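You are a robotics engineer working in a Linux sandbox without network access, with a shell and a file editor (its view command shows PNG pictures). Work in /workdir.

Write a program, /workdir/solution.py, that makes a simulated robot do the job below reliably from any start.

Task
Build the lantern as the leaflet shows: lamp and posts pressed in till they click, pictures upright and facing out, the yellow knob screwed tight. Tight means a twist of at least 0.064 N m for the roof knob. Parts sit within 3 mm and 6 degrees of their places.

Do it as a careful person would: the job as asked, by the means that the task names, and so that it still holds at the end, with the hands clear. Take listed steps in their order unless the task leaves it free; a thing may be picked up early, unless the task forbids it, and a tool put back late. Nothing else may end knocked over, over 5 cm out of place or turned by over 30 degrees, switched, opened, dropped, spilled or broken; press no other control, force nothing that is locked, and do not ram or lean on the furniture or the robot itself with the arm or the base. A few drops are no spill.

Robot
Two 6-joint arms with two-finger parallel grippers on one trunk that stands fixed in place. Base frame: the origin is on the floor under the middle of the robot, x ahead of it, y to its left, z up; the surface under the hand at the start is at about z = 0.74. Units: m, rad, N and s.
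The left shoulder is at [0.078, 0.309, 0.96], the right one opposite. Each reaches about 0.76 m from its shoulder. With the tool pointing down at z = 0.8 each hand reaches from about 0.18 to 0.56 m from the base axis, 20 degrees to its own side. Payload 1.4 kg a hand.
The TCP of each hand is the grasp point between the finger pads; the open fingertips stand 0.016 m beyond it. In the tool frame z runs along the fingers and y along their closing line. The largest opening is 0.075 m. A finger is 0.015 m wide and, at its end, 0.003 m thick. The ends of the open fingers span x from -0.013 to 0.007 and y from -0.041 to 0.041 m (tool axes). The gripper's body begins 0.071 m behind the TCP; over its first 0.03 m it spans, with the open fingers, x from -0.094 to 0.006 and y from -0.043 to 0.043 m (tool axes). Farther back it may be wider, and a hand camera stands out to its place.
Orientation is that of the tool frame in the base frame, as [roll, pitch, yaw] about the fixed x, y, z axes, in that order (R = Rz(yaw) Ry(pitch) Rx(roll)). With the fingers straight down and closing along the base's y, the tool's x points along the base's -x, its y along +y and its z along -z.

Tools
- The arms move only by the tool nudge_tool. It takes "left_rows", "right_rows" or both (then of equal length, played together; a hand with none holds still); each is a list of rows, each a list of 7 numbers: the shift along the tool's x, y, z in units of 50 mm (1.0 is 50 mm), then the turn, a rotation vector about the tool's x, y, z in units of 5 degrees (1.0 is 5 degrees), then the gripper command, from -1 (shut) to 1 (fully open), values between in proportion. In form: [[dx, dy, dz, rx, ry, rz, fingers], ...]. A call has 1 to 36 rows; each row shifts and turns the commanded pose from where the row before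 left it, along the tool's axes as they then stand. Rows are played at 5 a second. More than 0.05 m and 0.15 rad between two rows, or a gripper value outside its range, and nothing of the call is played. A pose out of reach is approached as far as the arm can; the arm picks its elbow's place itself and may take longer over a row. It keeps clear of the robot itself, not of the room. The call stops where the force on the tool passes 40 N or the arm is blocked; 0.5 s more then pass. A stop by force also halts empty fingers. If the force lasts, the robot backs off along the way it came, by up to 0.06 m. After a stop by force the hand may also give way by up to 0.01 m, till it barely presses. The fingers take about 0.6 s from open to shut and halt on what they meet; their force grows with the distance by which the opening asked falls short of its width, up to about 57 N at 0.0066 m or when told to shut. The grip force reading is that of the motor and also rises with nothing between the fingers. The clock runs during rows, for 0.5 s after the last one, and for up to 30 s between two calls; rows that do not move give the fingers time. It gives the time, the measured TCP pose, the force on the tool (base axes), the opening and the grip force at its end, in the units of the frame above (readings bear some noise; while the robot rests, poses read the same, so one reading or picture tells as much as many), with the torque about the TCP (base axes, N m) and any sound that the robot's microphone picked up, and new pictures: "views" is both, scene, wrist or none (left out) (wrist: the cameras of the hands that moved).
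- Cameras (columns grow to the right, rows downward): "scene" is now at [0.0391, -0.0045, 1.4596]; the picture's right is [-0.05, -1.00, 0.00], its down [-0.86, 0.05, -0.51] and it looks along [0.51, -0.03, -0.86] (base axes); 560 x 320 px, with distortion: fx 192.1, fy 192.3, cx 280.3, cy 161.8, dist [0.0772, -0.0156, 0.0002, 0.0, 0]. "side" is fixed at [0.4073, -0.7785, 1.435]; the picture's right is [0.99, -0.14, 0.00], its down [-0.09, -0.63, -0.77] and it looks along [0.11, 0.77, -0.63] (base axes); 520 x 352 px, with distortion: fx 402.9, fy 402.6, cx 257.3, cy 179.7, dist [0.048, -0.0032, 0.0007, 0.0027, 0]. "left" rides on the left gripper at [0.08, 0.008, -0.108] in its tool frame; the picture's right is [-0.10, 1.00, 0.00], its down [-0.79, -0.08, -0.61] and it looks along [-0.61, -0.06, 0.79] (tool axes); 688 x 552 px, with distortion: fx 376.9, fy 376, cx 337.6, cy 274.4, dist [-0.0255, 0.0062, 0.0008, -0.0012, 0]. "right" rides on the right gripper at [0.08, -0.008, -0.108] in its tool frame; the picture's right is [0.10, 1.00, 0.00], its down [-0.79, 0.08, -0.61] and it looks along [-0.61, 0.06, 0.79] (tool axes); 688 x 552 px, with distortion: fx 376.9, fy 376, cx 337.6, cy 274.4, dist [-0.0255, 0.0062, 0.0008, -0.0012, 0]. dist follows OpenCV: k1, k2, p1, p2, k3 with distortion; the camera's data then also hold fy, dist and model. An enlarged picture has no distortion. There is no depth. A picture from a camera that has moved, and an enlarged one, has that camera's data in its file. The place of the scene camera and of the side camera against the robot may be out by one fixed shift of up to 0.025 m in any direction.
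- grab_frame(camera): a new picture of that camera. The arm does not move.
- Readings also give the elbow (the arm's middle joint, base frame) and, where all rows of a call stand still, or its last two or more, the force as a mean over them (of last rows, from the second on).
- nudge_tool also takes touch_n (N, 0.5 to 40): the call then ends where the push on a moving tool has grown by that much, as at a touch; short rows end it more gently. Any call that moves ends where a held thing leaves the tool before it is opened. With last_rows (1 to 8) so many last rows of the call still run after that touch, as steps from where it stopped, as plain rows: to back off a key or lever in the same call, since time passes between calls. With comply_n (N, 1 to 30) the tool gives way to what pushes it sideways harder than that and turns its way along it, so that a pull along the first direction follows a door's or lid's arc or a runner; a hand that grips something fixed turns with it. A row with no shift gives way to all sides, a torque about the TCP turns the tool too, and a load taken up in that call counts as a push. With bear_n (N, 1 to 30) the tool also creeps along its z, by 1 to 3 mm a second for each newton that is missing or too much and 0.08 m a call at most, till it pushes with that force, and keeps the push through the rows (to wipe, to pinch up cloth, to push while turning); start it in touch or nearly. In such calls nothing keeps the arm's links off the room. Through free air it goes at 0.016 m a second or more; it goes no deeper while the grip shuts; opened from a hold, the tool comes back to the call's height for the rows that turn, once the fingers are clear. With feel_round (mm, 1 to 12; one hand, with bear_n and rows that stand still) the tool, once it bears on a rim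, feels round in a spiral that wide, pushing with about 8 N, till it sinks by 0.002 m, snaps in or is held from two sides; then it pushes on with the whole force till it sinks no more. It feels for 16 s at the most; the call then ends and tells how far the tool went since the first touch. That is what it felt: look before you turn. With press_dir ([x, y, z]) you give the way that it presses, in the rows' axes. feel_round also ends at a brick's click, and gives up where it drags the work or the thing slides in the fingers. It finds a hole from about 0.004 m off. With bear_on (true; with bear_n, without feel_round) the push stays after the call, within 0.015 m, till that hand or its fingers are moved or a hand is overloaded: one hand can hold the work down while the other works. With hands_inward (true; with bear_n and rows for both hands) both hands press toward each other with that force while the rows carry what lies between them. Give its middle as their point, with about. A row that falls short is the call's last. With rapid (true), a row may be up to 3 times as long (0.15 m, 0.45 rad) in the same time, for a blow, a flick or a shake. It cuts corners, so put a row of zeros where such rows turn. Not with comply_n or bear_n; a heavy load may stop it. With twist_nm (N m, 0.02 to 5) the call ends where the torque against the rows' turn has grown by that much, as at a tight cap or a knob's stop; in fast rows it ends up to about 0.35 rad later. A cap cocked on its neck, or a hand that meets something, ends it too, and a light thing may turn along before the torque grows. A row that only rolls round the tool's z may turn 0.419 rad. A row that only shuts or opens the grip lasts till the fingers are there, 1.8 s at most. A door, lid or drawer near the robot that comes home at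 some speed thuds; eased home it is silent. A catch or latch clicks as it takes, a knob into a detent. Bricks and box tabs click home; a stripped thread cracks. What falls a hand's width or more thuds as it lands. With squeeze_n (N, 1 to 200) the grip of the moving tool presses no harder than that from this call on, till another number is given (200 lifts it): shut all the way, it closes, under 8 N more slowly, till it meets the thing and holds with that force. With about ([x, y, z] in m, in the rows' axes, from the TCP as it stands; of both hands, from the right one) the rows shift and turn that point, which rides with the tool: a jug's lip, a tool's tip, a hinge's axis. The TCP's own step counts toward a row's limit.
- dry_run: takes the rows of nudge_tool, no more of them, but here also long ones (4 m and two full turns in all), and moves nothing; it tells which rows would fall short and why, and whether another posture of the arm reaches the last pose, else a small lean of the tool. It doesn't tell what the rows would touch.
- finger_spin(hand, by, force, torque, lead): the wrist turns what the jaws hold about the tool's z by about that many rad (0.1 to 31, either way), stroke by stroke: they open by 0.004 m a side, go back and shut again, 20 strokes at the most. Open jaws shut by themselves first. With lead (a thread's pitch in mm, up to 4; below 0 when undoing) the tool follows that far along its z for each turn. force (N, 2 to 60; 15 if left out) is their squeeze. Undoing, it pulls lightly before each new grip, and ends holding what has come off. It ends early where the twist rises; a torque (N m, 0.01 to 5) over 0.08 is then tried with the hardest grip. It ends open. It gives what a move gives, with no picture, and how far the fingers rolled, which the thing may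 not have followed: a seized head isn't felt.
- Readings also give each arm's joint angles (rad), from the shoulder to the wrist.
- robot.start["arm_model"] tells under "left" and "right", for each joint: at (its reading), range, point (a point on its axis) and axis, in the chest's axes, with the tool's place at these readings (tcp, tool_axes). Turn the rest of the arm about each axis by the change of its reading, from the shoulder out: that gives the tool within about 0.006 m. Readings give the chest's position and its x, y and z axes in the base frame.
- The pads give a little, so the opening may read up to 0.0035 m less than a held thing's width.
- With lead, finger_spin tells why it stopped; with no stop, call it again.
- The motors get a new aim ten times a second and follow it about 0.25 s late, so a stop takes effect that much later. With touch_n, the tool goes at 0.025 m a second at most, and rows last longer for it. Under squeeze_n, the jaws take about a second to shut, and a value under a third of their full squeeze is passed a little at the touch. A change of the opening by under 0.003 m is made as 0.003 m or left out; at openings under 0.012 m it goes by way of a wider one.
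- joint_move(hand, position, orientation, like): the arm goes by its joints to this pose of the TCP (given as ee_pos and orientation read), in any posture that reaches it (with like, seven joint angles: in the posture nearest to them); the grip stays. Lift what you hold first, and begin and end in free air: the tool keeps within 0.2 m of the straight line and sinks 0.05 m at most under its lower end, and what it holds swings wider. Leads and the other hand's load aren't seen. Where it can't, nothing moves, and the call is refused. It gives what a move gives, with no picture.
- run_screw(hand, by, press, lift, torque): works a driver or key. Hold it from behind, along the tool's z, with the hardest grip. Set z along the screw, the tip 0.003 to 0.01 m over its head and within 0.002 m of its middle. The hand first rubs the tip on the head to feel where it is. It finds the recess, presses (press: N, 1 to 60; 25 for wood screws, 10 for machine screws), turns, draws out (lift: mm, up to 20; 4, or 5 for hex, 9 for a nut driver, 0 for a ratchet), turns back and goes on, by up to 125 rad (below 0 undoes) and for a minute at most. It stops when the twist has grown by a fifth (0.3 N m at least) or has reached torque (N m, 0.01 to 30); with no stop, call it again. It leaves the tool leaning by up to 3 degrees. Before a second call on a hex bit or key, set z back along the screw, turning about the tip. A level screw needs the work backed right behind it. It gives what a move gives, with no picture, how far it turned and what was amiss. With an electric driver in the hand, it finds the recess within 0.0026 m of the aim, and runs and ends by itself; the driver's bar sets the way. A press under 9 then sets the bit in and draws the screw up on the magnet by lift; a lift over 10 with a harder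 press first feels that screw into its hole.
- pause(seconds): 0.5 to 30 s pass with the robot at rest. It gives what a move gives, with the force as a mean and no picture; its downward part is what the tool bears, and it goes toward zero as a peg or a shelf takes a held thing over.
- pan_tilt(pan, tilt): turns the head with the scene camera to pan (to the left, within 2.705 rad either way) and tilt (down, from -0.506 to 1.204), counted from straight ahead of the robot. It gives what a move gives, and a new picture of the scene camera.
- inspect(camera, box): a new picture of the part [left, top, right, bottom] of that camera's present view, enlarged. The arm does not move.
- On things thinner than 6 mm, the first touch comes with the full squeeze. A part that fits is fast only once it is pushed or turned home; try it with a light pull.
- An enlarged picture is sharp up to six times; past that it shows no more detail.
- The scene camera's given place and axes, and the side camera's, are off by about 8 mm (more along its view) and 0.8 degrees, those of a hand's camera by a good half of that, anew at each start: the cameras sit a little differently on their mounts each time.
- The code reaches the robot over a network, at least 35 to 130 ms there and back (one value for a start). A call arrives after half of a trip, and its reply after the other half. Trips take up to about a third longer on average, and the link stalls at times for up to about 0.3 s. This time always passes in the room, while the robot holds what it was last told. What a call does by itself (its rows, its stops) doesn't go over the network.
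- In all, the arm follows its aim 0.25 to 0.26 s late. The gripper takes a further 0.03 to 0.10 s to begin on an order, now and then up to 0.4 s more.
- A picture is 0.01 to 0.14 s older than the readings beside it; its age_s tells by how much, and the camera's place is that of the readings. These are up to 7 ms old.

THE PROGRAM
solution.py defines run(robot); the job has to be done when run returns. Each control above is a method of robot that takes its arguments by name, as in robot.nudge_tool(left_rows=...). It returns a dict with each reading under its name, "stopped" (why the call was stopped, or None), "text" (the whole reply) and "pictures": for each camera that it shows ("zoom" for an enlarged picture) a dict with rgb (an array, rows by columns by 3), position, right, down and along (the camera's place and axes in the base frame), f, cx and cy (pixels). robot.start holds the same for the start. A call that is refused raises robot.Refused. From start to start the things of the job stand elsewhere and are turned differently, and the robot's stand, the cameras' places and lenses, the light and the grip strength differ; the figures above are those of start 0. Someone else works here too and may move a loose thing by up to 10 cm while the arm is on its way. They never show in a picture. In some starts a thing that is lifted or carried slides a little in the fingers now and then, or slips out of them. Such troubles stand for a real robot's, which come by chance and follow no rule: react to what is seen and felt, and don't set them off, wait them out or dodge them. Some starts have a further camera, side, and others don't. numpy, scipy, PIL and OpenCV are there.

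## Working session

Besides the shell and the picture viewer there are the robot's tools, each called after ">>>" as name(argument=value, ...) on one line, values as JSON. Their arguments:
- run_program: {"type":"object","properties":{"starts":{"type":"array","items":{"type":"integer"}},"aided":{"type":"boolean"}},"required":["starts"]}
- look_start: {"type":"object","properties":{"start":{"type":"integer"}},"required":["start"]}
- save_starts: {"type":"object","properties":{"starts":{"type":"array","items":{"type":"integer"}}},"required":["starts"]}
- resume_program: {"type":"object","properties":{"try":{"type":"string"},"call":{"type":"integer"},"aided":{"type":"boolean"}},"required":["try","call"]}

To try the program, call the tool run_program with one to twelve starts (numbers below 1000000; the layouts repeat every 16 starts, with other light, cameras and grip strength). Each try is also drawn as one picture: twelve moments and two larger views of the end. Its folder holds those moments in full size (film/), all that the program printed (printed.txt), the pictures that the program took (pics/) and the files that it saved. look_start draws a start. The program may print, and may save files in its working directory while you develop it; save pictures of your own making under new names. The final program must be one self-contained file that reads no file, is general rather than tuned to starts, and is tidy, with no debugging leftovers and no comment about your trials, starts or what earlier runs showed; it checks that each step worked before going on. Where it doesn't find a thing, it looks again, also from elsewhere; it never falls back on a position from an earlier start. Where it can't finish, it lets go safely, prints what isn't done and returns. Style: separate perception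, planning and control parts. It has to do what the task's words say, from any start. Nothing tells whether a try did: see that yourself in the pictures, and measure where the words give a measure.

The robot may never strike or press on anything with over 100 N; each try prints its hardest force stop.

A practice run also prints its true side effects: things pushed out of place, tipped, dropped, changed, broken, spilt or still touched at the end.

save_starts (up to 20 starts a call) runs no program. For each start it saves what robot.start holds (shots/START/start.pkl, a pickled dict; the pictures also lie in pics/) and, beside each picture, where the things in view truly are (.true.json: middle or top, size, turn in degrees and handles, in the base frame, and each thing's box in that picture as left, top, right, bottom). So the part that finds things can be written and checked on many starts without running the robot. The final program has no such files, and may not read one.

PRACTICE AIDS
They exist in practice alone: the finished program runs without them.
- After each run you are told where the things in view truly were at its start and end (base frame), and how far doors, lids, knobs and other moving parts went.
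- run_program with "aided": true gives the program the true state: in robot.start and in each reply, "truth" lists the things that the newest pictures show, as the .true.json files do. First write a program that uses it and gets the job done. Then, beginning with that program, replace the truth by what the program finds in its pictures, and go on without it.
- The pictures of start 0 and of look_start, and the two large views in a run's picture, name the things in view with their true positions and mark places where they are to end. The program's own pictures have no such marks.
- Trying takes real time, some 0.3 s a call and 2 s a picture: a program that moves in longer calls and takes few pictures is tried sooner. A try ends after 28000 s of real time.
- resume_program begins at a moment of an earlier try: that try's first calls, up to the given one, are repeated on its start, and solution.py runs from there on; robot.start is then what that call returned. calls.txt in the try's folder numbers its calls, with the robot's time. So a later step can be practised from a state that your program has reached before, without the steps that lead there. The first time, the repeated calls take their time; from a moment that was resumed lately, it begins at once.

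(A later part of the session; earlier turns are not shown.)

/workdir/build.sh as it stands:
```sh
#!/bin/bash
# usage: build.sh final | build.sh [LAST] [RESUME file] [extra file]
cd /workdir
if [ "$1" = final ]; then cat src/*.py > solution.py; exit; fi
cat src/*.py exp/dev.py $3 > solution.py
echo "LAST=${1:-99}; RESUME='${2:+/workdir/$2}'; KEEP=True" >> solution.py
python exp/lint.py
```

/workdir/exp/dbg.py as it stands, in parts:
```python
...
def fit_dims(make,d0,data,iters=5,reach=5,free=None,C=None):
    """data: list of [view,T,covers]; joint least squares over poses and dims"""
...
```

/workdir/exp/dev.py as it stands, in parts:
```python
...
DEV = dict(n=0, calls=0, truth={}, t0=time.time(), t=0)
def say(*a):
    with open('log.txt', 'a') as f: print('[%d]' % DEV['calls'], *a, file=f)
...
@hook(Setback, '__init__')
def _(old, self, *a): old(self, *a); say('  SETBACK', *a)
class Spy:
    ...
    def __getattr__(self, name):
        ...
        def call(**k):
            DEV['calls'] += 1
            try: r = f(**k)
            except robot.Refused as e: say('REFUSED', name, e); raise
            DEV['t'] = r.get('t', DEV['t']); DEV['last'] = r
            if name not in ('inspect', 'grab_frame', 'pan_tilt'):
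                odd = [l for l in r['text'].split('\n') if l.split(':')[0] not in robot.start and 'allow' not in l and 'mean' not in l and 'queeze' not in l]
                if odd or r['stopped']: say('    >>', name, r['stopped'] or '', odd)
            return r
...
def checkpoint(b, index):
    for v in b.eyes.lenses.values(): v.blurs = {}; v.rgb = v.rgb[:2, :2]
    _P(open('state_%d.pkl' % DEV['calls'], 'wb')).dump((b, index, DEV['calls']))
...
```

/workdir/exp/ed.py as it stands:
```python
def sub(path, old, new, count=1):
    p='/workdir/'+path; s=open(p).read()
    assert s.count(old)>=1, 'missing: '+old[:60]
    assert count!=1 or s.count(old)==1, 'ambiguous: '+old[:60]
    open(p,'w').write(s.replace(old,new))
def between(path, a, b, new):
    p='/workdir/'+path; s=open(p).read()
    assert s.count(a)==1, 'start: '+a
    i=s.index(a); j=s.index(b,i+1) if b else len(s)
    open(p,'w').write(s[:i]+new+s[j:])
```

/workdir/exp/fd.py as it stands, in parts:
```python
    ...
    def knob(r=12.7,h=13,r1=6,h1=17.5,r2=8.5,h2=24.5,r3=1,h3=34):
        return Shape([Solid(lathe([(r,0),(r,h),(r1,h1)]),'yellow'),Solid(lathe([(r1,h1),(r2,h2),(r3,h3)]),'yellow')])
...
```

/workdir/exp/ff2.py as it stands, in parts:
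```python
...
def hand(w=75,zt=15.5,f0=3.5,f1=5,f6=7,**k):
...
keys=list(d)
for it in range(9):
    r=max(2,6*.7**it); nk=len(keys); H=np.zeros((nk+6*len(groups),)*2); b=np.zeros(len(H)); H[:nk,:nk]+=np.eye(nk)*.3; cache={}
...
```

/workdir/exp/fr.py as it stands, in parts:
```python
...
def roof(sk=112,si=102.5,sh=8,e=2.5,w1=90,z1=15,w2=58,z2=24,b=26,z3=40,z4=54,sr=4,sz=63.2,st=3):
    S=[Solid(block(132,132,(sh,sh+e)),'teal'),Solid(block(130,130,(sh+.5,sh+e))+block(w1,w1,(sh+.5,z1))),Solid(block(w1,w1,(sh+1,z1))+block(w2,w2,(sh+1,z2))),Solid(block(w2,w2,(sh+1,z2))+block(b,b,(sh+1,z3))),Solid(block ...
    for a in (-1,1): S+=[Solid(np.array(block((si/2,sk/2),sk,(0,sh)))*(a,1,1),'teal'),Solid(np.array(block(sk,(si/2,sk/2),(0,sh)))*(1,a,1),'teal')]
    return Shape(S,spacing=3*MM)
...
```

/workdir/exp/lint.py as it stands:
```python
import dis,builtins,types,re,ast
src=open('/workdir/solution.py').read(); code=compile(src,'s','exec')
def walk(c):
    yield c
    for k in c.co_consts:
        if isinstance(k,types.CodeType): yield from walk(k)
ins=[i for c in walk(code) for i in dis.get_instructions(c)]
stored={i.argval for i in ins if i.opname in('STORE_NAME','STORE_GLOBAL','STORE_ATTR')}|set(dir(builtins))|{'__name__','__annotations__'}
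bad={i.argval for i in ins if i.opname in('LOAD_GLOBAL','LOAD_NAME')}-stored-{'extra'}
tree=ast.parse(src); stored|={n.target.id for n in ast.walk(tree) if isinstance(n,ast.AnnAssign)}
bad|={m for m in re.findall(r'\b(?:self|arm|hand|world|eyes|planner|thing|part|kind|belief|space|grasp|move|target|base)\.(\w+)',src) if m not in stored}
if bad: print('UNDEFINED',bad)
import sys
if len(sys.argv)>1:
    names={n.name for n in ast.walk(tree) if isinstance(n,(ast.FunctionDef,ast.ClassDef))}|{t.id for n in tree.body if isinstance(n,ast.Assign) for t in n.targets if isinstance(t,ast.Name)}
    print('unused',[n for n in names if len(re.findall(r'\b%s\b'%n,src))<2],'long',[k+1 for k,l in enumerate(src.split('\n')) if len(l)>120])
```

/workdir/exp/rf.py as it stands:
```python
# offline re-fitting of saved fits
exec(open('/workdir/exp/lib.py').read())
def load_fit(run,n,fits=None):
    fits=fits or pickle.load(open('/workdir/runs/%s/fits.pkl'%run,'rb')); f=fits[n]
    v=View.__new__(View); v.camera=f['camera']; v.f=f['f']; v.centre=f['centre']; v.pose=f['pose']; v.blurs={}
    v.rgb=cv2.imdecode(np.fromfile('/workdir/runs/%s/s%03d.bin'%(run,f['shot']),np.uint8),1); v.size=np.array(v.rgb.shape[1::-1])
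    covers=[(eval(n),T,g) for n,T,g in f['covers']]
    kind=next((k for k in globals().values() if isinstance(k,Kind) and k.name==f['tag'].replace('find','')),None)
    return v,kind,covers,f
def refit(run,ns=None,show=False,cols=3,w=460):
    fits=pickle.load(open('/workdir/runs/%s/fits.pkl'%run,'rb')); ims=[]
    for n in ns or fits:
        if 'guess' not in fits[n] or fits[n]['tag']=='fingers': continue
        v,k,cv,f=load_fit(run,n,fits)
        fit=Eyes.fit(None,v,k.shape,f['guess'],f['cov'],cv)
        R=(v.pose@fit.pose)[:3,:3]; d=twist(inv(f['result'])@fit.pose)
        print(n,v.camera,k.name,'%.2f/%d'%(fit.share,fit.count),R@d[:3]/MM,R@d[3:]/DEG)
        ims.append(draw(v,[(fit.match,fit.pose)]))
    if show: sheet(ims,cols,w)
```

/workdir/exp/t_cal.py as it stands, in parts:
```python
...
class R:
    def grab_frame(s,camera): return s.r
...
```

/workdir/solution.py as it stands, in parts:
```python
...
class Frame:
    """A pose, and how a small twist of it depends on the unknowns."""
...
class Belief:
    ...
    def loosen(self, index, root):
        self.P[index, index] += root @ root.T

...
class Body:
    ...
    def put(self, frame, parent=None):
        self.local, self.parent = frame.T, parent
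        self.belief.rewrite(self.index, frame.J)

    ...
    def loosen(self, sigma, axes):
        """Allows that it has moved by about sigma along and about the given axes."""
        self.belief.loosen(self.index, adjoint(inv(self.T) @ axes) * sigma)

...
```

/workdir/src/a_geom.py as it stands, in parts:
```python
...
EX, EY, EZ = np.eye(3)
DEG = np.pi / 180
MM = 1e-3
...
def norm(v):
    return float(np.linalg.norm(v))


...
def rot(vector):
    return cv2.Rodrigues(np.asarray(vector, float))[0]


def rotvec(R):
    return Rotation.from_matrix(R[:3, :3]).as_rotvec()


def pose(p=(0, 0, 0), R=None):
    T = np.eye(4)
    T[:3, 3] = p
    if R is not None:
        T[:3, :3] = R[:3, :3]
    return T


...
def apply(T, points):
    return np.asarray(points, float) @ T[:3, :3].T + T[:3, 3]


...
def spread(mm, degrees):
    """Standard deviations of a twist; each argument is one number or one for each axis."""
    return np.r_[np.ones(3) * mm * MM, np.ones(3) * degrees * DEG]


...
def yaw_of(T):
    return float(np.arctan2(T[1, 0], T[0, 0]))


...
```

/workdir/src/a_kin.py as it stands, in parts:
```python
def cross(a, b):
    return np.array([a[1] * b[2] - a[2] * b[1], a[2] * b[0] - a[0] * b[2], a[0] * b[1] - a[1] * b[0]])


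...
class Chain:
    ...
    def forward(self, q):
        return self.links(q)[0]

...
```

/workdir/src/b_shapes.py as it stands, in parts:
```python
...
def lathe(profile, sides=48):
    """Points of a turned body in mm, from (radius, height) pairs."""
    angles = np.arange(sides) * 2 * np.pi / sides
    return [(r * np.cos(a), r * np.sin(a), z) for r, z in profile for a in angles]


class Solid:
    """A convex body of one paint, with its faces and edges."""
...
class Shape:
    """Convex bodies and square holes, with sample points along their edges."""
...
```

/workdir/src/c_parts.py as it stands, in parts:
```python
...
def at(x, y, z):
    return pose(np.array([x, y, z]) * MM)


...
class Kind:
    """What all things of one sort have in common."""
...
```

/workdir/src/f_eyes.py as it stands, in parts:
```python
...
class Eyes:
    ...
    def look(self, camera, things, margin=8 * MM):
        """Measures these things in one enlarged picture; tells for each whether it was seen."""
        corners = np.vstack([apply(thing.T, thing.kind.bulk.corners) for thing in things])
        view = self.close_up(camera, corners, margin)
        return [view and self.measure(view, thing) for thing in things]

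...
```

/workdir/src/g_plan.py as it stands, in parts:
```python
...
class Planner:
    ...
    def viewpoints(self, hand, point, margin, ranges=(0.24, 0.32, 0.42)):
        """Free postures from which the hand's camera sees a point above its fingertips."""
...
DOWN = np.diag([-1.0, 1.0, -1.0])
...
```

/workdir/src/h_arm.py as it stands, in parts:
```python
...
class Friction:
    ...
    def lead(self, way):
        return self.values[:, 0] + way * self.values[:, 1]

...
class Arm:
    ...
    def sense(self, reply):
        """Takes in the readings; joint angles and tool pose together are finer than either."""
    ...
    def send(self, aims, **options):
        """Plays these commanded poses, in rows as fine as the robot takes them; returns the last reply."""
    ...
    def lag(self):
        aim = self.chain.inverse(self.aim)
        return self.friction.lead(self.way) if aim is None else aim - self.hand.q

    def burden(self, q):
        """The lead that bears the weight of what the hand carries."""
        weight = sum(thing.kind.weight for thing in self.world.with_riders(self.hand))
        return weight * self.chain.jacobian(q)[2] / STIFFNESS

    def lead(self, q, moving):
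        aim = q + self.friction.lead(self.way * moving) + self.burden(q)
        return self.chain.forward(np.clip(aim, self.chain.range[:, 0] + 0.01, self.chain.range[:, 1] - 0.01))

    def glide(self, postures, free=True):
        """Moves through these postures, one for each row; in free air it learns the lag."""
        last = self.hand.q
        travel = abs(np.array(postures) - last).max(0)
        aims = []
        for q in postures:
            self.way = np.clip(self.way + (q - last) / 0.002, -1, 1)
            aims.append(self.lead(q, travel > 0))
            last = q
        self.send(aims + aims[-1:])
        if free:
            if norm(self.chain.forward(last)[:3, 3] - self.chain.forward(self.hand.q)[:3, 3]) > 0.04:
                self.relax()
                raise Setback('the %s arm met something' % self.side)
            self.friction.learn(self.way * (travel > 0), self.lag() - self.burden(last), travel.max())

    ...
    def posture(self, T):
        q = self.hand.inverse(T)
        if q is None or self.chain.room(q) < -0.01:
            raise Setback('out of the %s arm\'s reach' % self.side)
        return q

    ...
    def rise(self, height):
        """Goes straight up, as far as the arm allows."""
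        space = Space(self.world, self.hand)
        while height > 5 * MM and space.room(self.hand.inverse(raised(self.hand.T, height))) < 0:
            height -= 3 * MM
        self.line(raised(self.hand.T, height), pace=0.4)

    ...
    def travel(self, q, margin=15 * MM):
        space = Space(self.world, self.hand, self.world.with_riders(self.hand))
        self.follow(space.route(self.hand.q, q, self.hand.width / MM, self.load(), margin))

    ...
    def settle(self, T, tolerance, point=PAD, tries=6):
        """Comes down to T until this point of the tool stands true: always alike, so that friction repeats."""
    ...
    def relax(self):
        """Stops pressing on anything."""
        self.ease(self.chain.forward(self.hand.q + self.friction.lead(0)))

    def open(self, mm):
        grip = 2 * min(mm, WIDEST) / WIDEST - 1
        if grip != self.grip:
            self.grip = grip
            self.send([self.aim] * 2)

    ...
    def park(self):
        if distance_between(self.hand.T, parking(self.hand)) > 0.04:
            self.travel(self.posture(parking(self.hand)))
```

View /workdir/pics/m.png

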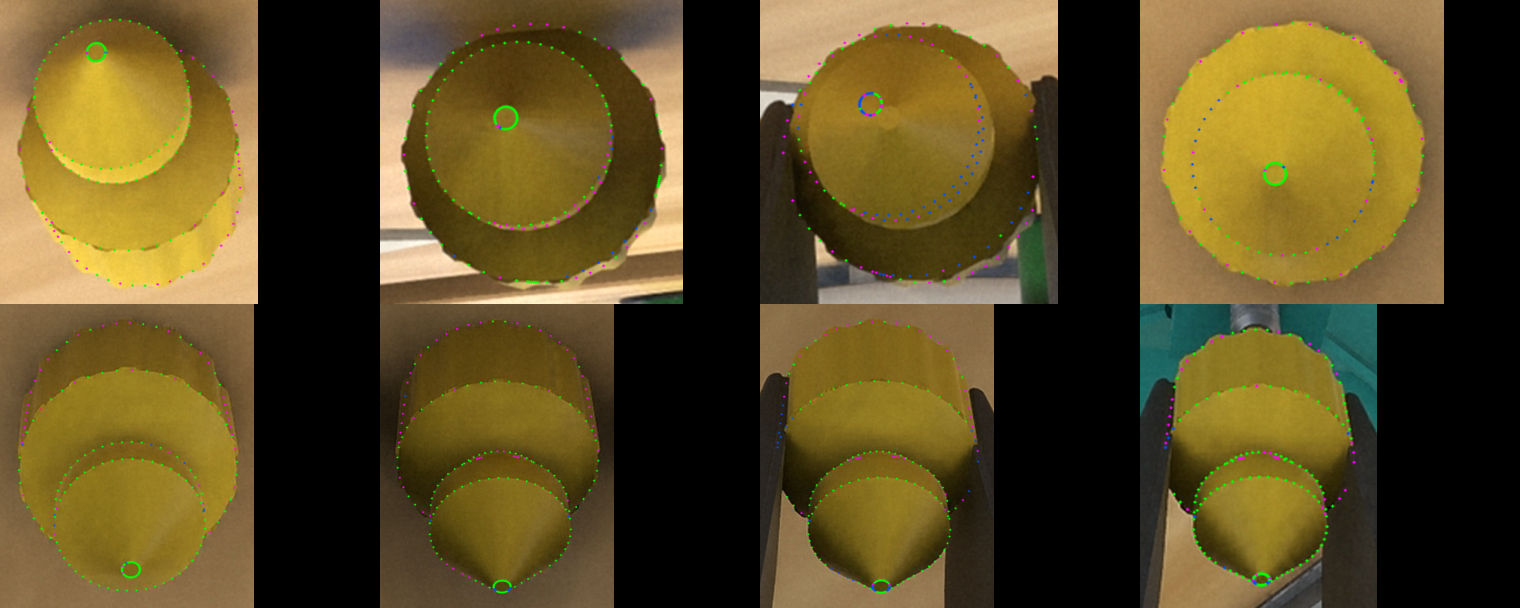

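```bash
cd /workdir && cat > /tmp/a.py <<'EOF'
__name__='x'
exec(open('/workdir/exp/dims.py').read())
np.set_printoptions(precision=2,suppress=True)
data=[];G=[]
for run,n in [('029_start0',n) for n in (2,3,7,9,10,12,13,20)]:
    v,k,cv,f=load_fit(run,n); data.append([v,f['result'],cv]); G.append(f['guess'])
G[-1]=load_fit(run,21)[3]['result']@at(0,0,62)
def make(r,h1,rb,hb0,hb1,rt,H,dr):
    return Shape([Solid(lathe([(r,0),(r+dr,h1),(5.5,18)]),'yellow'),Solid(lathe([(5,18),(rb,hb0),(rb,hb1),(rt,H)]),'yellow')],roughness=.4*MM,crease=33*DEG)
d0=dict(r=12.5,h1=13.8,rb=8.1,hb0=22,hb1=25.8,rt=.9,H=34,dr=0.01)
for free in (['h1','rb','hb0','hb1'],['h1','rb','hb0','hb1','H','rt'],['h1','rb','hb0','hb1','H','rt','dr']):
  d0=d=fit_dims(make,d0,data,10,12,free,cov(3,3))
  for (v,T,cv),t in zip(data,G):
    print((T-t)[:3,3]/MM, cross(t[:3,2],T[:3,2])/DEG, norm(T[:3,3]).__round__(3))
EOF
python /tmp/a.py 2>&1 | grep -v Warn
```

```text
{'h1': '13.17+-0.03', 'rb': '8.10+-0.01', 'hb0': '21.51+-0.04', 'hb1': '25.35+-0.02'}
[ 0.96  2.66 -6.89] [ 0.71  1.31 -0.18] 0.16
[ 0.07  0.21 -4.98] [ 0.69  0.59 -0.11] 0.146
[  1.41   3.99 -10.49] [0.47 0.34 0.01] 0.189
[  0.03   2.56 -13.74] [0.61 0.32 0.24] 0.174
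[ -0.25   0.13 -11.5 ] [1.32 0.3  0.26] 0.136
[  0.41   0.4  -11.45] [0.88 0.37 0.3 ] 0.136
[-1.04  0.15 -4.02] [-1.03  0.05  0.04] 0.136
[-0.12 -0.06 -5.24] [0.24 0.13 0.11] 0.135
{'h1': '13.46+-0.05', 'rb': '8.11+-0.01', 'hb0': '21.82+-0.07', 'hb1': '25.67+-0.06', 'H': '34.35+-0.07', 'rt': '0.95+-0.01'}
[ 0.97  2.63 -6.42] [ 0.73  1.29 -0.18] 0.161
[ 0.1   0.21 -4.69] [ 0.8   0.6  -0.12] 0.147
[  1.43   3.96 -10.16] [0.43 0.32 0.01] 0.189
[  0.06   2.33 -13.4 ] [0.66 0.39 0.3 ] 0.174
[ -0.25  -0.07 -11.09] [1.31 0.31 0.26] 0.136
[  0.45   0.26 -10.93] [0.72 0.43 0.34] 0.136
[-0.98  0.06 -3.49] [-1.3   0.14  0.11] 0.136
[-0.06 -0.16 -4.71] [-0.02  0.23  0.19] 0.136
{'h1': '13.40+-0.05', 'rb': '8.08+-0.02', 'hb0': '21.77+-0.07', 'hb1': '25.63+-0.06', 'H': '34.29+-0.07', 'rt': '0.94+-0.01', 'dr': '-0.04+-0.02'}
[ 0.97  2.74 -6.85] [ 0.81  1.24 -0.18] 0.16
[ 0.1   0.27 -5.26] [ 0.75  0.58 -0.11] 0.146
[  1.4    4.06 -10.57] [0.3  0.28 0.01] 0.189
[  0.06   2.43 -13.88] [0.61 0.41 0.31] 0.173
[ -0.24  -0.01 -11.45] [1.18 0.33 0.28] 0.136
[  0.44   0.32 -11.25] [0.6  0.42 0.34] 0.136
[-1.01  0.09 -3.78] [-1.35  0.1   0.08] 0.136
[-0.08 -0.1  -5.04] [-0.15  0.21  0.17] 0.135
```

```bash
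cd /workdir && cat > /tmp/e.py <<'EOF'
exec(open('/workdir/exp/ed.py').read())
between('src/c_parts.py',"KNOB = Kind(","            [lathe([(13, 0)","""KNOB = Kind('knob', Shape([Solid(lathe([(12.9, 0), (12.9, 13.8), (5.5, 18.5)]), 'yellow'),
                           Solid(lathe([(5, 18.5), (8.35, 22.5), (8.35, 26.4), (0.95, 35.3)]), 'yellow')],
                          roughness=0.4 * MM, crease=33 * DEG),
""")
EOF
python /tmp/e.py; cat > exp/x2.py <<'EOF'
def tk():
    r = DEV['robot'].grab_frame(camera='scene'); DEV['calls'] += 1
    T=r.get('truth'); T=T.get('things') if isinstance(T,dict) else T
    say('   truth',[(t['name'][-4:],t['centre'],t['yaw'],t['tilt']) for t in T if t['name'][-4:] in ('knob','roof','base')])
def extra(b):
    arm=b.arms[b.world.hands['right']]; tk()
    for by in (1.5,3,6,12,12):
        r=b.robot.finger_spin(hand='right',by=by,force=15,torque=0.1,lead=2)
        arm.sense(r); say(by,r['t'],r['right_width'],arm.hand.T[:3,3]/MM,rotvec(arm.hand.T@pose(R=DOWN))/DEG,arm.hand.q[5],r['right_moment']); tk()
EOF
./build.sh 15 runs/029_start0/state_476.pkl exp/x2.py
```

```text
(no output)
```

>>> resume_program(try="029_start0", call=476, aided=true)

```text
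start 0: the program ran to its end; ended at 1029 s after 12 calls; force stops 0; side effects: none; picture: runs/030_start0/film.png
truly, at the start (base frame, m): lantern base middle [0.39, -0.094, 0.753], turned 53.0 degrees; picture panel middle [0.5, -0.28, 0.789], turned -90.0 degrees; picture panel middle [0.56, -0.28, 0.789], turned -90.0 degrees; picture panel middle [0.5, -0.39, 0.789], turned -90.0 degrees; picture panel middle [0.56, -0.39, 0.789], turned -90.0 degrees; lantern roof middle [0.356, -0.31, 0.772], turned -94.0 degrees; corner post middle [0.53, 0.195, 0.798], turned -90.0 degrees; corner post middle [0.53, 0.145, 0.798], turned -90.0 degrees; corner post middle [0.53, 0.095, 0.798], turned -90.0 degrees; corner post middle [0.53, 0.045, 0.798], turned -90.0 degrees; candle lamp middle [0.374, 0.146, 0.758], turned -130.0 degrees; roof knob middle [0.608, 0.269, 0.752], turned 148.0 degrees
truly, at the end (base frame, m): lantern base middle [0.304, -0.103, 0.753], turned 33.0 degrees; picture panel middle [0.282, -0.068, 0.811], turned -147.0 degrees; picture panel middle [0.269, -0.126, 0.811], turned -57.0 degrees; picture panel middle [0.327, -0.138, 0.811], turned 32.0 degrees; lantern roof middle [0.304, -0.103, 0.883], turned -57.0 degrees; corner post middle [0.292, -0.161, 0.806], turned -145.0 degrees; corner post middle [0.362, -0.116, 0.806], turned -146.0 degrees; corner post middle [0.246, -0.091, 0.806], turned 124.0 degrees; roof knob middle [0.304, -0.103, 0.929], turned -6.0 degrees; leaflet middle [0.73, -0.107, 0.873], turned -74.0 degrees
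END real 183s cpu 1s
```

```bash
cd /workdir && cut -c1-420 runs/030*/log.txt | sed 's/  */ /g' | grep -v TRUTH
```

```text
[476] ALL DONE
[477] truth [('base', [0.304, -0.104, 0.753], 32.0, 0), ('roof', [0.304, -0.103, 0.883], -58.0, 1), ('knob', [0.303, -0.103, 0.929], 80.0, 1)]
[478] >> finger_spin the arm has no room for the strokes ['fingers rolled: 0.052', 'strokes: 3']
[478] 1.5 993.0 0.0243 [ 301.9 -105.5 924.1] [ -2.7 -2.7 -86.9] 2.0350187437965404 [0.01, -0.02, 0.12]
[479] truth [('base', [0.304, -0.104, 0.753], 32.0, 0), ('roof', [0.304, -0.104, 0.883], -58.0, 0), ('knob', [0.304, -0.104, 0.929], 80.0, 0)]
[480] >> finger_spin the grip shut on nothing ['fingers rolled: 0.017', 'strokes: 2']
[480] 3 1022.6 0.0 [ 296.9 -119.9 915.7] [ -5.9 -5.2 -86.6] 2.0321637369529824 [-0.11, 0.01, 0.01]
[481] truth [('base', [0.304, -0.103, 0.753], 33.0, 0), ('roof', [0.304, -0.103, 0.883], -57.0, 0), ('knob', [0.304, -0.103, 0.929], -6.0, 0)]
[482] >> finger_spin the jaws are shut, and hold nothing ['fingers rolled: 0.0', 'strokes: 0']
[482] 6 1024.8 0.0 [ 296.9 -119.9 915.7] [ -5.9 -5.2 -86.6] 2.0321637369529824 [-0.13, 0.0, 0.04]
[483] truth [('base', [0.304, -0.103, 0.753], 33.0, 0), ('roof', [0.304, -0.103, 0.883], -57.0, 0), ('knob', [0.304, -0.103, 0.929], -6.0, 0)]
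[484] >> finger_spin the jaws are shut, and hold nothing ['fingers rolled: 0.0', 'strokes: 0']
[484] 12 1027.0 0.0 [ 296.9 -119.9 915.7] [ -5.9 -5.2 -86.6] 2.0321637369529824 [-0.13, -0.05, 0.04]
[485] truth [('base', [0.304, -0.103, 0.753], 33.0, 0), ('roof', [0.304, -0.103, 0.883], -57.0, 0), ('knob', [0.304, -0.103, 0.929], -6.0, 0)]
[486] >> finger_spin the jaws are shut, and hold nothing ['fingers rolled: 0.0', 'strokes: 0']
[486] 12 1029.2 0.0 [ 296.9 -119.9 915.7] [ -5.9 -5.2 -86.6] 2.0321637369529824 [-0.07, 0.02, 0.07]
[487] truth [('base', [0.304, -0.103, 0.753], 33.0, 0), ('roof', [0.304, -0.103, 0.883], -57.0, 0), ('knob', [0.304, -0.103, 0.929], -6.0, 0)]
```

```bash
cd /workdir && cat > /tmp/e.py <<'EOF'
exec(open('/workdir/exp/ed.py').read())
P='src/h_arm.py'
sub(P,"""    def burden(self, q):
        \"\"\"The lead that bears the weight of what the hand carries.\"\"\"
""","""    def burden(self, q, press=0.0):
        \"\"\"The lead that bears the weight of what the hand carries, and presses down with a force.\"\"\"
""")
sub(P,"return weight * self.chain","return (weight - press) * self.chain")
sub(P,"def lead(self, q, moving):","def lead(self, q, moving, press=0.0):")
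sub(P,"+ self.burden(q)\n","+ self.burden(q, press)\n")
sub(P,"def glide(self, postures, free=True):","def glide(self, postures, free=True, press=0.0, **options):")
sub(P,"self.lead(q, travel > 0))","self.lead(q, travel > 0, press))")
sub(P,"self.send(aims + aims[-1:])","self.send(aims + aims[-1:], **options)")
EOF
python /tmp/e.py; sed -i '/^def extra/,$d' exp/x2.py; cat >> exp/x2.py <<'EOF'
def extra(b):
    w=b.world; h=w.hands['right']; arm=b.arms[h]; tk(); knob=w.knob
    def tool(yaw,z): return pose(apply(w.roof.T,(0,0,z)),rot(EZ*yaw)@DOWN)
    yaw1=yaw_of(h.T@pose(R=DOWN))+0.15; yaw0=yaw1+3.4
    arm.relax(); arm.open(36); knob.put(Frame(at(0,0,62)),w.roof); knob.loosen(spread((.3,.3,1),1),knob.T)
    for k in range(7):
        z=knob.local[2,3]+18*MM
        arm.glide([arm.posture(tool(y,z+3*MM)) for y in np.linspace(yaw_of(h.T@pose(R=DOWN)),yaw0,28)])
        h.loosen(); knob.loosen(spread((0,0,1),0),knob.T); b.eyes.look('right',[w.roof,knob]); z=knob.local[2,3]+18*MM
        arm.settle(tool(yaw0,z),1.5*MM,np.zeros(3))
        arm.grip=-1.0; arm.send([arm.aim]*2,squeeze_n=15); say('stroke',k,'knob',knob.local[:3,3]/MM,'width',h.width); checkpoint(b,15)
        try:
            for a,c in zip(np.linspace(yaw0,yaw1,3),np.linspace(yaw0,yaw1,3)[1:]):
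                arm.glide([arm.posture(tool(y,z)) for y in np.linspace(a,c,21)[1:]],False,3.0,twist_nm=0.15)
                say('  lag',arm.lag()*1e3,DEV['last']['right_moment'],(h.T-tool(c,z))[:3,3]/MM,h.q[5],h.width)
        except Setback: say('stopped',h.q[5],DEV['last']['right_moment'])
        tk(); arm.relax(); arm.open(36)
EOF
./build.sh 15 runs/029_start0/state_476.pkl exp/x2.py
```

```text
(no output)
```

>>> resume_program(try="029_start0", call=476, aided=true)

```text
start 0: the program ran to its end; ended at 1174 s after 67 calls; force stops 0; side effects: none; picture: runs/031_start0/film.png
truly, at the start (base frame, m): lantern base middle [0.39, -0.094, 0.753], turned 53.0 degrees; picture panel middle [0.5, -0.28, 0.789], turned -90.0 degrees; picture panel middle [0.56, -0.28, 0.789], turned -90.0 degrees; picture panel middle [0.5, -0.39, 0.789], turned -90.0 degrees; picture panel middle [0.56, -0.39, 0.789], turned -90.0 degrees; lantern roof middle [0.356, -0.31, 0.772], turned -94.0 degrees; corner post middle [0.53, 0.195, 0.798], turned -90.0 degrees; corner post middle [0.53, 0.145, 0.798], turned -90.0 degrees; corner post middle [0.53, 0.095, 0.798], turned -90.0 degrees; corner post middle [0.53, 0.045, 0.798], turned -90.0 degrees; candle lamp middle [0.374, 0.146, 0.758], turned -130.0 degrees; roof knob middle [0.608, 0.269, 0.752], turned 148.0 degrees
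truly, at the end (base frame, m): lantern base middle [0.304, -0.104, 0.753], turned 32.0 degrees; picture panel middle [0.281, -0.068, 0.811], turned -148.0 degrees; picture panel middle [0.268, -0.126, 0.811], turned -58.0 degrees; picture panel middle [0.326, -0.139, 0.811], turned 33.0 degrees; lantern roof middle [0.304, -0.104, 0.883], turned -58.0 degrees; corner post middle [0.291, -0.162, 0.806], turned -146.0 degrees; corner post middle [0.362, -0.117, 0.806], turned -147.0 degrees; corner post middle [0.246, -0.091, 0.806], turned 123.0 degrees; roof knob middle [0.304, -0.104, 0.924], turned 163.0 degrees; leaflet middle [0.73, -0.107, 0.873], turned -74.0 degrees
END real 319s cpu 3s
```

```bash
cd /workdir && cut -c1-220 runs/031*/log.txt | sed 's/  */ /g' | grep -v "TRUTH\|settle"
```

```text
[476] ALL DONE
[477] truth [('base', [0.304, -0.104, 0.753], 32.0, 0), ('roof', [0.304, -0.103, 0.883], -58.0, 1), ('knob', [0.303, -0.103, 0.929], 80.0, 1)]
[481] v001 right roof ok 1.00/179 [8] [ 2.2 -0.6 -0. ] [ 0.3 -0. -0.1]
[481] v002 right knob ok 0.98/161 [1] [ 0.6 -0.2 0.1] [ 0.2 -0.1 -0. ]
[483] stroke 0 knob [ 0.1 -0.2 61.6] width 0.0255
[484] lag [ -5.9 23.4 -12.1 -6. -8.5 10.6] [-0.05, 0.03, 0.05] [-1.7 -1.3 -1.6] -0.3937972848627052 0.0255
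[485] lag [ -7.9 -8. 18.8 -13.8 12.8 9.1] [0.0, 0.0, 0.06] [-1.3 0.3 -1.7] 1.1341104133014326 0.0255
[486] truth [('base', [0.304, -0.104, 0.753], 32.0, 0), ('roof', [0.304, -0.104, 0.883], -58.0, 0), ('knob', [0.304, -0.104, 0.928], -113.0, 0)]
[490] v003 right roof ok 1.00/179 [1] [ 0.9 -0.4 0.1] [ 0.1 -0. 0. ]
[490] v004 right knob ok 0.94/159 [1] [ 0.5 -0.1 -0.1] [-0.2 -0.1 -0. ]
[492] stroke 1 knob [ 0.1 -0.2 61.1] width 0.0243
[493] lag [ -2.5 12.3 -4.2 -11.8 5.9 9.7] [0.01, 0.01, 0.11] [-1.6 -0.1 -2.5] -0.39800661213146354 0.0243
[494] lag [ -9.4 -14.3 22.5 -17.4 25.2 3.3] [0.15, 0.05, 0.03] [-1.4 1.6 -1.8] 1.134109671728465 0.0243
[495] truth [('base', [0.304, -0.104, 0.753], 32.0, 0), ('roof', [0.304, -0.103, 0.884], -58.0, 1), ('knob', [0.304, -0.103, 0.928], 53.0, 1)]
[499] v005 right roof ok 1.00/181 [0] [-0.1 0.3 -0.1] [ 0.1 0.1 -0.1]
[499] v006 right knob ok 0.88/153 [1] [ 0.2 0. -0.4] [-0. 0. -0.]
[501] stroke 2 knob [ 0.2 -0.2 60.6] width 0.0253
[502] lag [ -3.2 22. -6.8 -14.5 -2.9 10.2] [-0.02, 0.01, 0.05] [-2.5 -1.7 -0.3] -0.3930692600283099 0.0253
[503] lag [-10.8 -2.3 15.2 -13.4 20.5 2.3] [0.08, 0.06, 0.09] [-2.7 1.2 -0.8] 1.1410812000711754 0.0253
[504] truth [('base', [0.304, -0.104, 0.753], 32.0, 0), ('roof', [0.304, -0.104, 0.883], -58.0, 0), ('knob', [0.304, -0.104, 0.927], -141.0, 0)]
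[508] v007 right roof ok 1.00/178 [0] [-0.2 0.1 -0.2] [0. 0.1 0. ]
[508] v008 right knob ok 0.96/162 [1] [ 0.2 -0. -0.6] [-0.2 -0.1 0. ]
[510] stroke 3 knob [ 0.2 -0.2 59.9] width 0.0249
[511] lag [ -5.4 11.8 -1.8 -17.6 -0. 8.6] [0.01, 0.07, 0.07] [-2. -0.8 -1.4] -0.3958891912042504 0.0249
[512] lag [ -7.7 -7.8 16.3 -14.6 21.8 5.1] [0.0, 0.07, 0.04] [-2. 0.7 -1.6] 1.1344054174420797 0.0249
[513] truth [('base', [0.304, -0.104, 0.753], 32.0, 0), ('roof', [0.304, -0.104, 0.883], -58.0, 0), ('knob', [0.304, -0.104, 0.926], 24.0, 0)]
[517] v009 right roof ok 1.00/177 [0] [ 0.2 -0.3 -0.1] [-0. 0. -0.]
[517] v010 right knob ok 0.87/151 [1] [ 0.1 -0. -0.7] [-0.1 0.1 0. ]
[519] stroke 4 knob [ 0.2 -0.2 59.2] width 0.0249
[520] lag [ -4.5 18.3 -3. -14.6 1.3 6.6] [0.1, 0.01, 0.07] [-1.9 -0.7 -0.7] -0.38934143077661965 0.0249
[521] lag [ -5.3 -8.6 24.3 -19.8 24.7 15.2] [0.2, -0.08, 0.01] [-1.7 0.9 -1.2] 1.1291719628883279 0.0247
[522] truth [('base', [0.304, -0.104, 0.753], 32.0, 0), ('roof', [0.304, -0.104, 0.883], -58.0, 0), ('knob', [0.304, -0.104, 0.926], -167.0, 0)]
[526] v011 right roof ok 1.00/175 [0] [-0.1 0.2 0.2] [ 0.1 -0. -0. ]
[526] v012 right knob ok 0.93/154 [1] [ 0.2 -0.1 -0.5] [-0.1 -0. 0. ]
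[527] stroke 5 knob [ 0.2 -0.3 58.6] width 0.0255
[528] lag [ -3.2 18.3 3.2 -20.2 -2.9 7.3] [-0.06, -0.06, 0.05] [-1.8 -0.5 1.6] -0.39110489401206294 0.0255
[529] lag [ -6.1 -2.7 25.6 -21.9 21.9 9.6] [0.09, 0.04, 0.04] [-1.6 0.7 1.4] 1.1327470851033383 0.0255
[530] truth [('base', [0.304, -0.104, 0.753], 32.0, 0), ('roof', [0.304, -0.104, 0.883], -58.0, 0), ('knob', [0.304, -0.104, 0.925], -1.0, 0)]
[534] v013 right roof ok 0.99/176 [0] [-0.1 0.2 -0. ] [ 0. -0. -0.]
[534] v014 right knob ok 0.89/159 [1] [ 0.2 0. -0.5] [ 0.1 -0. -0. ]
[537] stroke 6 knob [ 0.2 -0.3 58. ] width 0.0245
[538] lag [ -4. 16.4 -3.4 -14.2 0.7 6.2] [0.09, -0.07, 0.11] [-1.4 -0.1 -1.8] -0.393883871459906 0.0243
[539] lag [ -3.1 -7.9 19.9 -17.9 22.8 9.7] [0.12, -0.07, 0.09] [-0.8 -0. -2. ] 1.1291517597918945 0.0243
[540] truth [('base', [0.304, -0.104, 0.753], 32.0, 0), ('roof', [0.304, -0.104, 0.883], -58.0, 0), ('knob', [0.304, -0.104, 0.924], 163.0, 0)]
```

```bash
cd /workdir && python - <<'EOF'
s=open('/workdir/exp/x2.py').read()
s=s.replace("yaw1=yaw_of(h.T@pose(R=DOWN))+0.15; yaw0=yaw1+3.4","yaw0=yaw_of(h.T@pose(R=DOWN)); yaw1=yaw0-3.4").replace("knob.put(Frame(at(0,0,62)),w.roof); ","").replace("range(7)","range(9)")
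open('/workdir/exp/x2.py','w').write(s)
EOF
./build.sh 15 runs/031_start0/state_537.pkl exp/x2.py
```

```text
(no output)
```

>>> resume_program(try="031_start0", call=537, aided=true)

```text
start 0: the program ran to its end; ended at 1368 s after 85 calls; force stops 0; side effects: none; picture: runs/032_start0/film.png
truly, at the start (base frame, m): lantern base middle [0.39, -0.094, 0.753], turned 53.0 degrees; picture panel middle [0.5, -0.28, 0.789], turned -90.0 degrees; picture panel middle [0.56, -0.28, 0.789], turned -90.0 degrees; picture panel middle [0.5, -0.39, 0.789], turned -90.0 degrees; picture panel middle [0.56, -0.39, 0.789], turned -90.0 degrees; lantern roof middle [0.356, -0.31, 0.772], turned -94.0 degrees; corner post middle [0.53, 0.195, 0.798], turned -90.0 degrees; corner post middle [0.53, 0.145, 0.798], turned -90.0 degrees; corner post middle [0.53, 0.095, 0.798], turned -90.0 degrees; corner post middle [0.53, 0.045, 0.798], turned -90.0 degrees; candle lamp middle [0.374, 0.146, 0.758], turned -130.0 degrees; roof knob middle [0.608, 0.269, 0.752], turned 148.0 degrees
truly, at the end (base frame, m): lantern base middle [0.304, -0.104, 0.753], turned 32.0 degrees; picture panel middle [0.282, -0.068, 0.811], turned -148.0 degrees; picture panel middle [0.268, -0.126, 0.811], turned -58.0 degrees; picture panel middle [0.326, -0.139, 0.811], turned 32.0 degrees; lantern roof middle [0.304, -0.103, 0.883], turned -58.0 degrees; corner post middle [0.291, -0.161, 0.806], turned -146.0 degrees; corner post middle [0.362, -0.117, 0.806], turned -147.0 degrees; corner post middle [0.246, -0.091, 0.806], turned 123.0 degrees; roof knob middle [0.304, -0.103, 0.921], turned 82.0 degrees; leaflet middle [0.73, -0.107, 0.873], turned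 -74.0 degrees
END real 562s cpu 4s
```

```bash
cd /workdir && sed -n '/stroke 4/,$p' runs/032*/log.txt | cut -c1-220 | sed 's/  */ /g' | grep -v "TRUTH\|settle"
```

```text
[579] stroke 4 knob [ 0.2 -0.3 55.4] width 0.0253
[580] lag [ -2.8 17.1 -2.3 -15.7 6.5 5.7] [-0.09, 0.0, 0.05] [-1.7 -1.4 -1. ] -0.4013697425357451 0.0253
[581] lag [ -2. -7.1 17.3 -13.2 31.6 8.2] [-0.04, 0.12, 0.04] [-1.5 0.2 -1.4] 1.122079756092675 0.0253
[582] truth [('base', [0.304, -0.104, 0.753], 32.0, 0), ('roof', [0.304, -0.104, 0.883], -58.0, 0), ('knob', [0.304, -0.104, 0.921], 110.0, 0)]
[586] v011 right roof ok 1.00/171 [0] [ 0.2 -0.5 -0.2] [-0.1 -0. -0.1]
[586] v012 right knob ok 0.92/151 [1] [ 0.1 -0.1 -0.7] [-0. 0.1 0. ]
[588] stroke 5 knob [ 0.2 -0.3 54.7] width 0.0247
[589] >> nudge_tool stopped in row 7 (right hand): the torque grew by the amount asked; the commanded pose is now the measured one ['stopped in row 7 (right hand): the torque grew by the amount asked; the commanded p
[590] SETBACK the right arm was stopped: stopped in row 7 (right hand): the torque grew by the amount asked; the commanded pose is now the measured one
[590] stopped -1.478094764124922 [0.11, -0.05, 0.0]
[591] truth [('base', [0.304, -0.104, 0.753], 32.0, 0), ('roof', [0.304, -0.103, 0.883], -58.0, 0), ('knob', [0.304, -0.103, 0.922], 80.0, 0)]
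[595] v013 right roof ok 1.00/173 [0] [0.1 0.2 0.1] [-0. -0. -0.]
[595] v014 right knob ok 0.86/153 [0] [ 0. 0.1 -0.1] [ 0.1 -0. 0. ]
[597] stroke 6 knob [ 0.2 -0.3 54.6] width 0.0251
[598] >> nudge_tool stopped in row 3 (right hand): the torque grew by the amount asked; the commanded pose is now the measured one ['stopped in row 3 (right hand): the torque grew by the amount asked; the commanded p
[599] SETBACK the right arm was stopped: stopped in row 3 (right hand): the torque grew by the amount asked; the commanded pose is now the measured one
[599] stopped -1.9501969195734243 [0.15, -0.01, 0.01]
[600] truth [('base', [0.304, -0.104, 0.753], 32.0, 0), ('roof', [0.304, -0.103, 0.883], -58.0, 0), ('knob', [0.304, -0.103, 0.922], 83.0, 0)]
[604] v015 right roof ok 0.99/168 [1] [-0.4 1.1 -0.3] [0.1 0. 0.2]
[604] v016 right knob ok 0.93/155 [0] [-0. -0. -0.1] [-0.1 0. -0. ]
[606] stroke 7 knob [ 0.2 -0.3 54.6] width 0.0253
[607] >> nudge_tool stopped in row 7 (right hand): the torque grew by the amount asked; the commanded pose is now the measured one ['stopped in row 7 (right hand): the torque grew by the amount asked; the commanded p
[608] SETBACK the right arm was stopped: stopped in row 7 (right hand): the torque grew by the amount asked; the commanded pose is now the measured one
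[608] stopped -1.5499393454569226 [0.05, -0.11, -0.05]
[609] truth [('base', [0.304, -0.104, 0.753], 32.0, 0), ('roof', [0.304, -0.104, 0.883], -57.0, 0), ('knob', [0.304, -0.103, 0.921], 80.0, 0)]
[613] v017 right roof ok 1.00/170 [1] [ 0.1 -1.1 0.1] [-0.1 -0. 0. ]
[613] v018 right knob ok 0.88/154 [1] [0. 0. 0.] [0.3 0.1 0. ]
[616] stroke 8 knob [ 0.2 -0.3 54.5] width 0.0253
[617] >> nudge_tool stopped in row 3 (right hand): the torque grew by the amount asked; the commanded pose is now the measured one ['stopped in row 3 (right hand): the torque grew by the amount asked; the commanded p
[618] SETBACK the right arm was stopped: stopped in row 3 (right hand): the torque grew by the amount asked; the commanded pose is now the measured one
[618] stopped -1.9389901705940265 [0.17, -0.1, -0.02]
[619] truth [('base', [0.304, -0.104, 0.753], 32.0, 0), ('roof', [0.304, -0.103, 0.883], -58.0, 0), ('knob', [0.304, -0.103, 0.922], 82.0, 0)]
```

```bash
cd /workdir && sed -i '/^def extra/,$d' exp/x2.py; cat >> exp/x2.py <<'EOF'
def extra(b):
    w=b.world; h=w.hands['right']; arm=b.arms[h]; knob=w.knob
    def tool(yaw,z): return pose(apply(w.roof.T,(0,0,z)),rot(EZ*yaw)@DOWN)
    z=knob.local[2,3]+18*MM
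    def go(by,n,**k):
        y0=yaw_of(h.T@pose(R=DOWN)); q=h.q[5]
        try: arm.glide([arm.posture(tool(y,z)) for y in np.linspace(y0,y0-by,n+1)[1:]],False,2.0,**k)
        except Setback: pass
        say('GO',by,n,k,'rolled %.2f'%(h.q[5]-q),'lag %.0f'%(arm.lag()[5]*1e3),DEV['last']['right_moment']); tk(); arm.relax()
    go(1.0,12,twist_nm=.15)
    T0=h.T; arm.open(60); arm.rise(40*MM); arm.park()
    for hh,a in b.arms.items():
        a.open(75); P=b.planner.viewpoints(hh,w.base.middle+EZ*.08,25*MM,(.27,.33,.4)); seen=[]
        mount=w.cameras[hh.side].local; C=[(hh.forward(q)@mount)[:3,3] for q in P]
        for i in range(4):
            k=max(range(len(P)),key=lambda k:min([norm(C[k]-c) for c in seen],default=0)-1.5*C[k][2]); seen.append(C[k])
            try: a.travel(P[k],20*MM)
            except Setback: continue
            b.eyes.look(hh.side,[w.base,*w.posts,w.roof,w.knob]); b.eyes.look(hh.side,[w.knob])
        a.park()
    b.eyes.look('scene',[w.base,*w.posts,w.roof,w.knob])
    y=yaw_of(T0@pose(R=DOWN))-1
    arm.open(40); arm.travel(arm.posture(tool(y,z+30*MM))); b.eyes.look('right',[w.roof,knob]); arm.settle(tool(y,z),1.5*MM,np.zeros(3))
    arm.grip=-1.0; arm.send([arm.aim]*2,squeeze_n=25)
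    go(-.4,20,twist_nm=.04); go(-.4,20,twist_nm=.07); go(-.4,20,twist_nm=.1); go(-.4,20,twist_nm=.15)
    for t in (.04,.07,.1,.15,.2,.3): go(.8,35,twist_nm=t)
    arm.send([arm.aim]*2,squeeze_n=200); go(.5,10)
EOF
sed -i "s/r\['stopped'\] or '', odd)/[l[:90] for l in odd])/; s/say('  SETBACK', \*a)/say('  SETBACK', a[0][:80])/" exp/dev.py
./build.sh 15 runs/032_start0/state_616.pkl exp/x2.py
```

```text
(no output)
```

>>> resume_program(try="032_start0", call=616, aided=true)

```text
start 0: the program ran to its end; ended at 1534 s after 85 calls; force stops 0; side effects: ln finial is still touched; picture: runs/033_start0/film.png
truly, at the start (base frame, m): lantern base middle [0.39, -0.094, 0.753], turned 53.0 degrees; picture panel middle [0.5, -0.28, 0.789], turned -90.0 degrees; picture panel middle [0.56, -0.28, 0.789], turned -90.0 degrees; picture panel middle [0.5, -0.39, 0.789], turned -90.0 degrees; picture panel middle [0.56, -0.39, 0.789], turned -90.0 degrees; lantern roof middle [0.356, -0.31, 0.772], turned -94.0 degrees; corner post middle [0.53, 0.195, 0.798], turned -90.0 degrees; corner post middle [0.53, 0.145, 0.798], turned -90.0 degrees; corner post middle [0.53, 0.095, 0.798], turned -90.0 degrees; corner post middle [0.53, 0.045, 0.798], turned -90.0 degrees; candle lamp middle [0.374, 0.146, 0.758], turned -130.0 degrees; roof knob middle [0.608, 0.269, 0.752], turned 148.0 degrees
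truly, at the end (base frame, m): lantern base middle [0.303, -0.105, 0.753], turned 9.0 degrees; picture panel middle [0.261, -0.112, 0.811], turned -81.0 degrees; picture panel middle [0.309, -0.147, 0.811], turned 9.0 degrees; lantern roof middle [0.303, -0.105, 0.883], turned -82.0 degrees; corner post middle [0.267, -0.153, 0.806], turned -169.0 degrees; corner post middle [0.35, -0.14, 0.806], turned -170.0 degrees; corner post middle [0.255, -0.07, 0.806], turned 100.0 degrees; roof knob middle [0.303, -0.105, 0.921], turned 56.0 degrees; leaflet middle [0.73, -0.107, 0.873], turned -74.0 degrees
END real 491s cpu 8s
```

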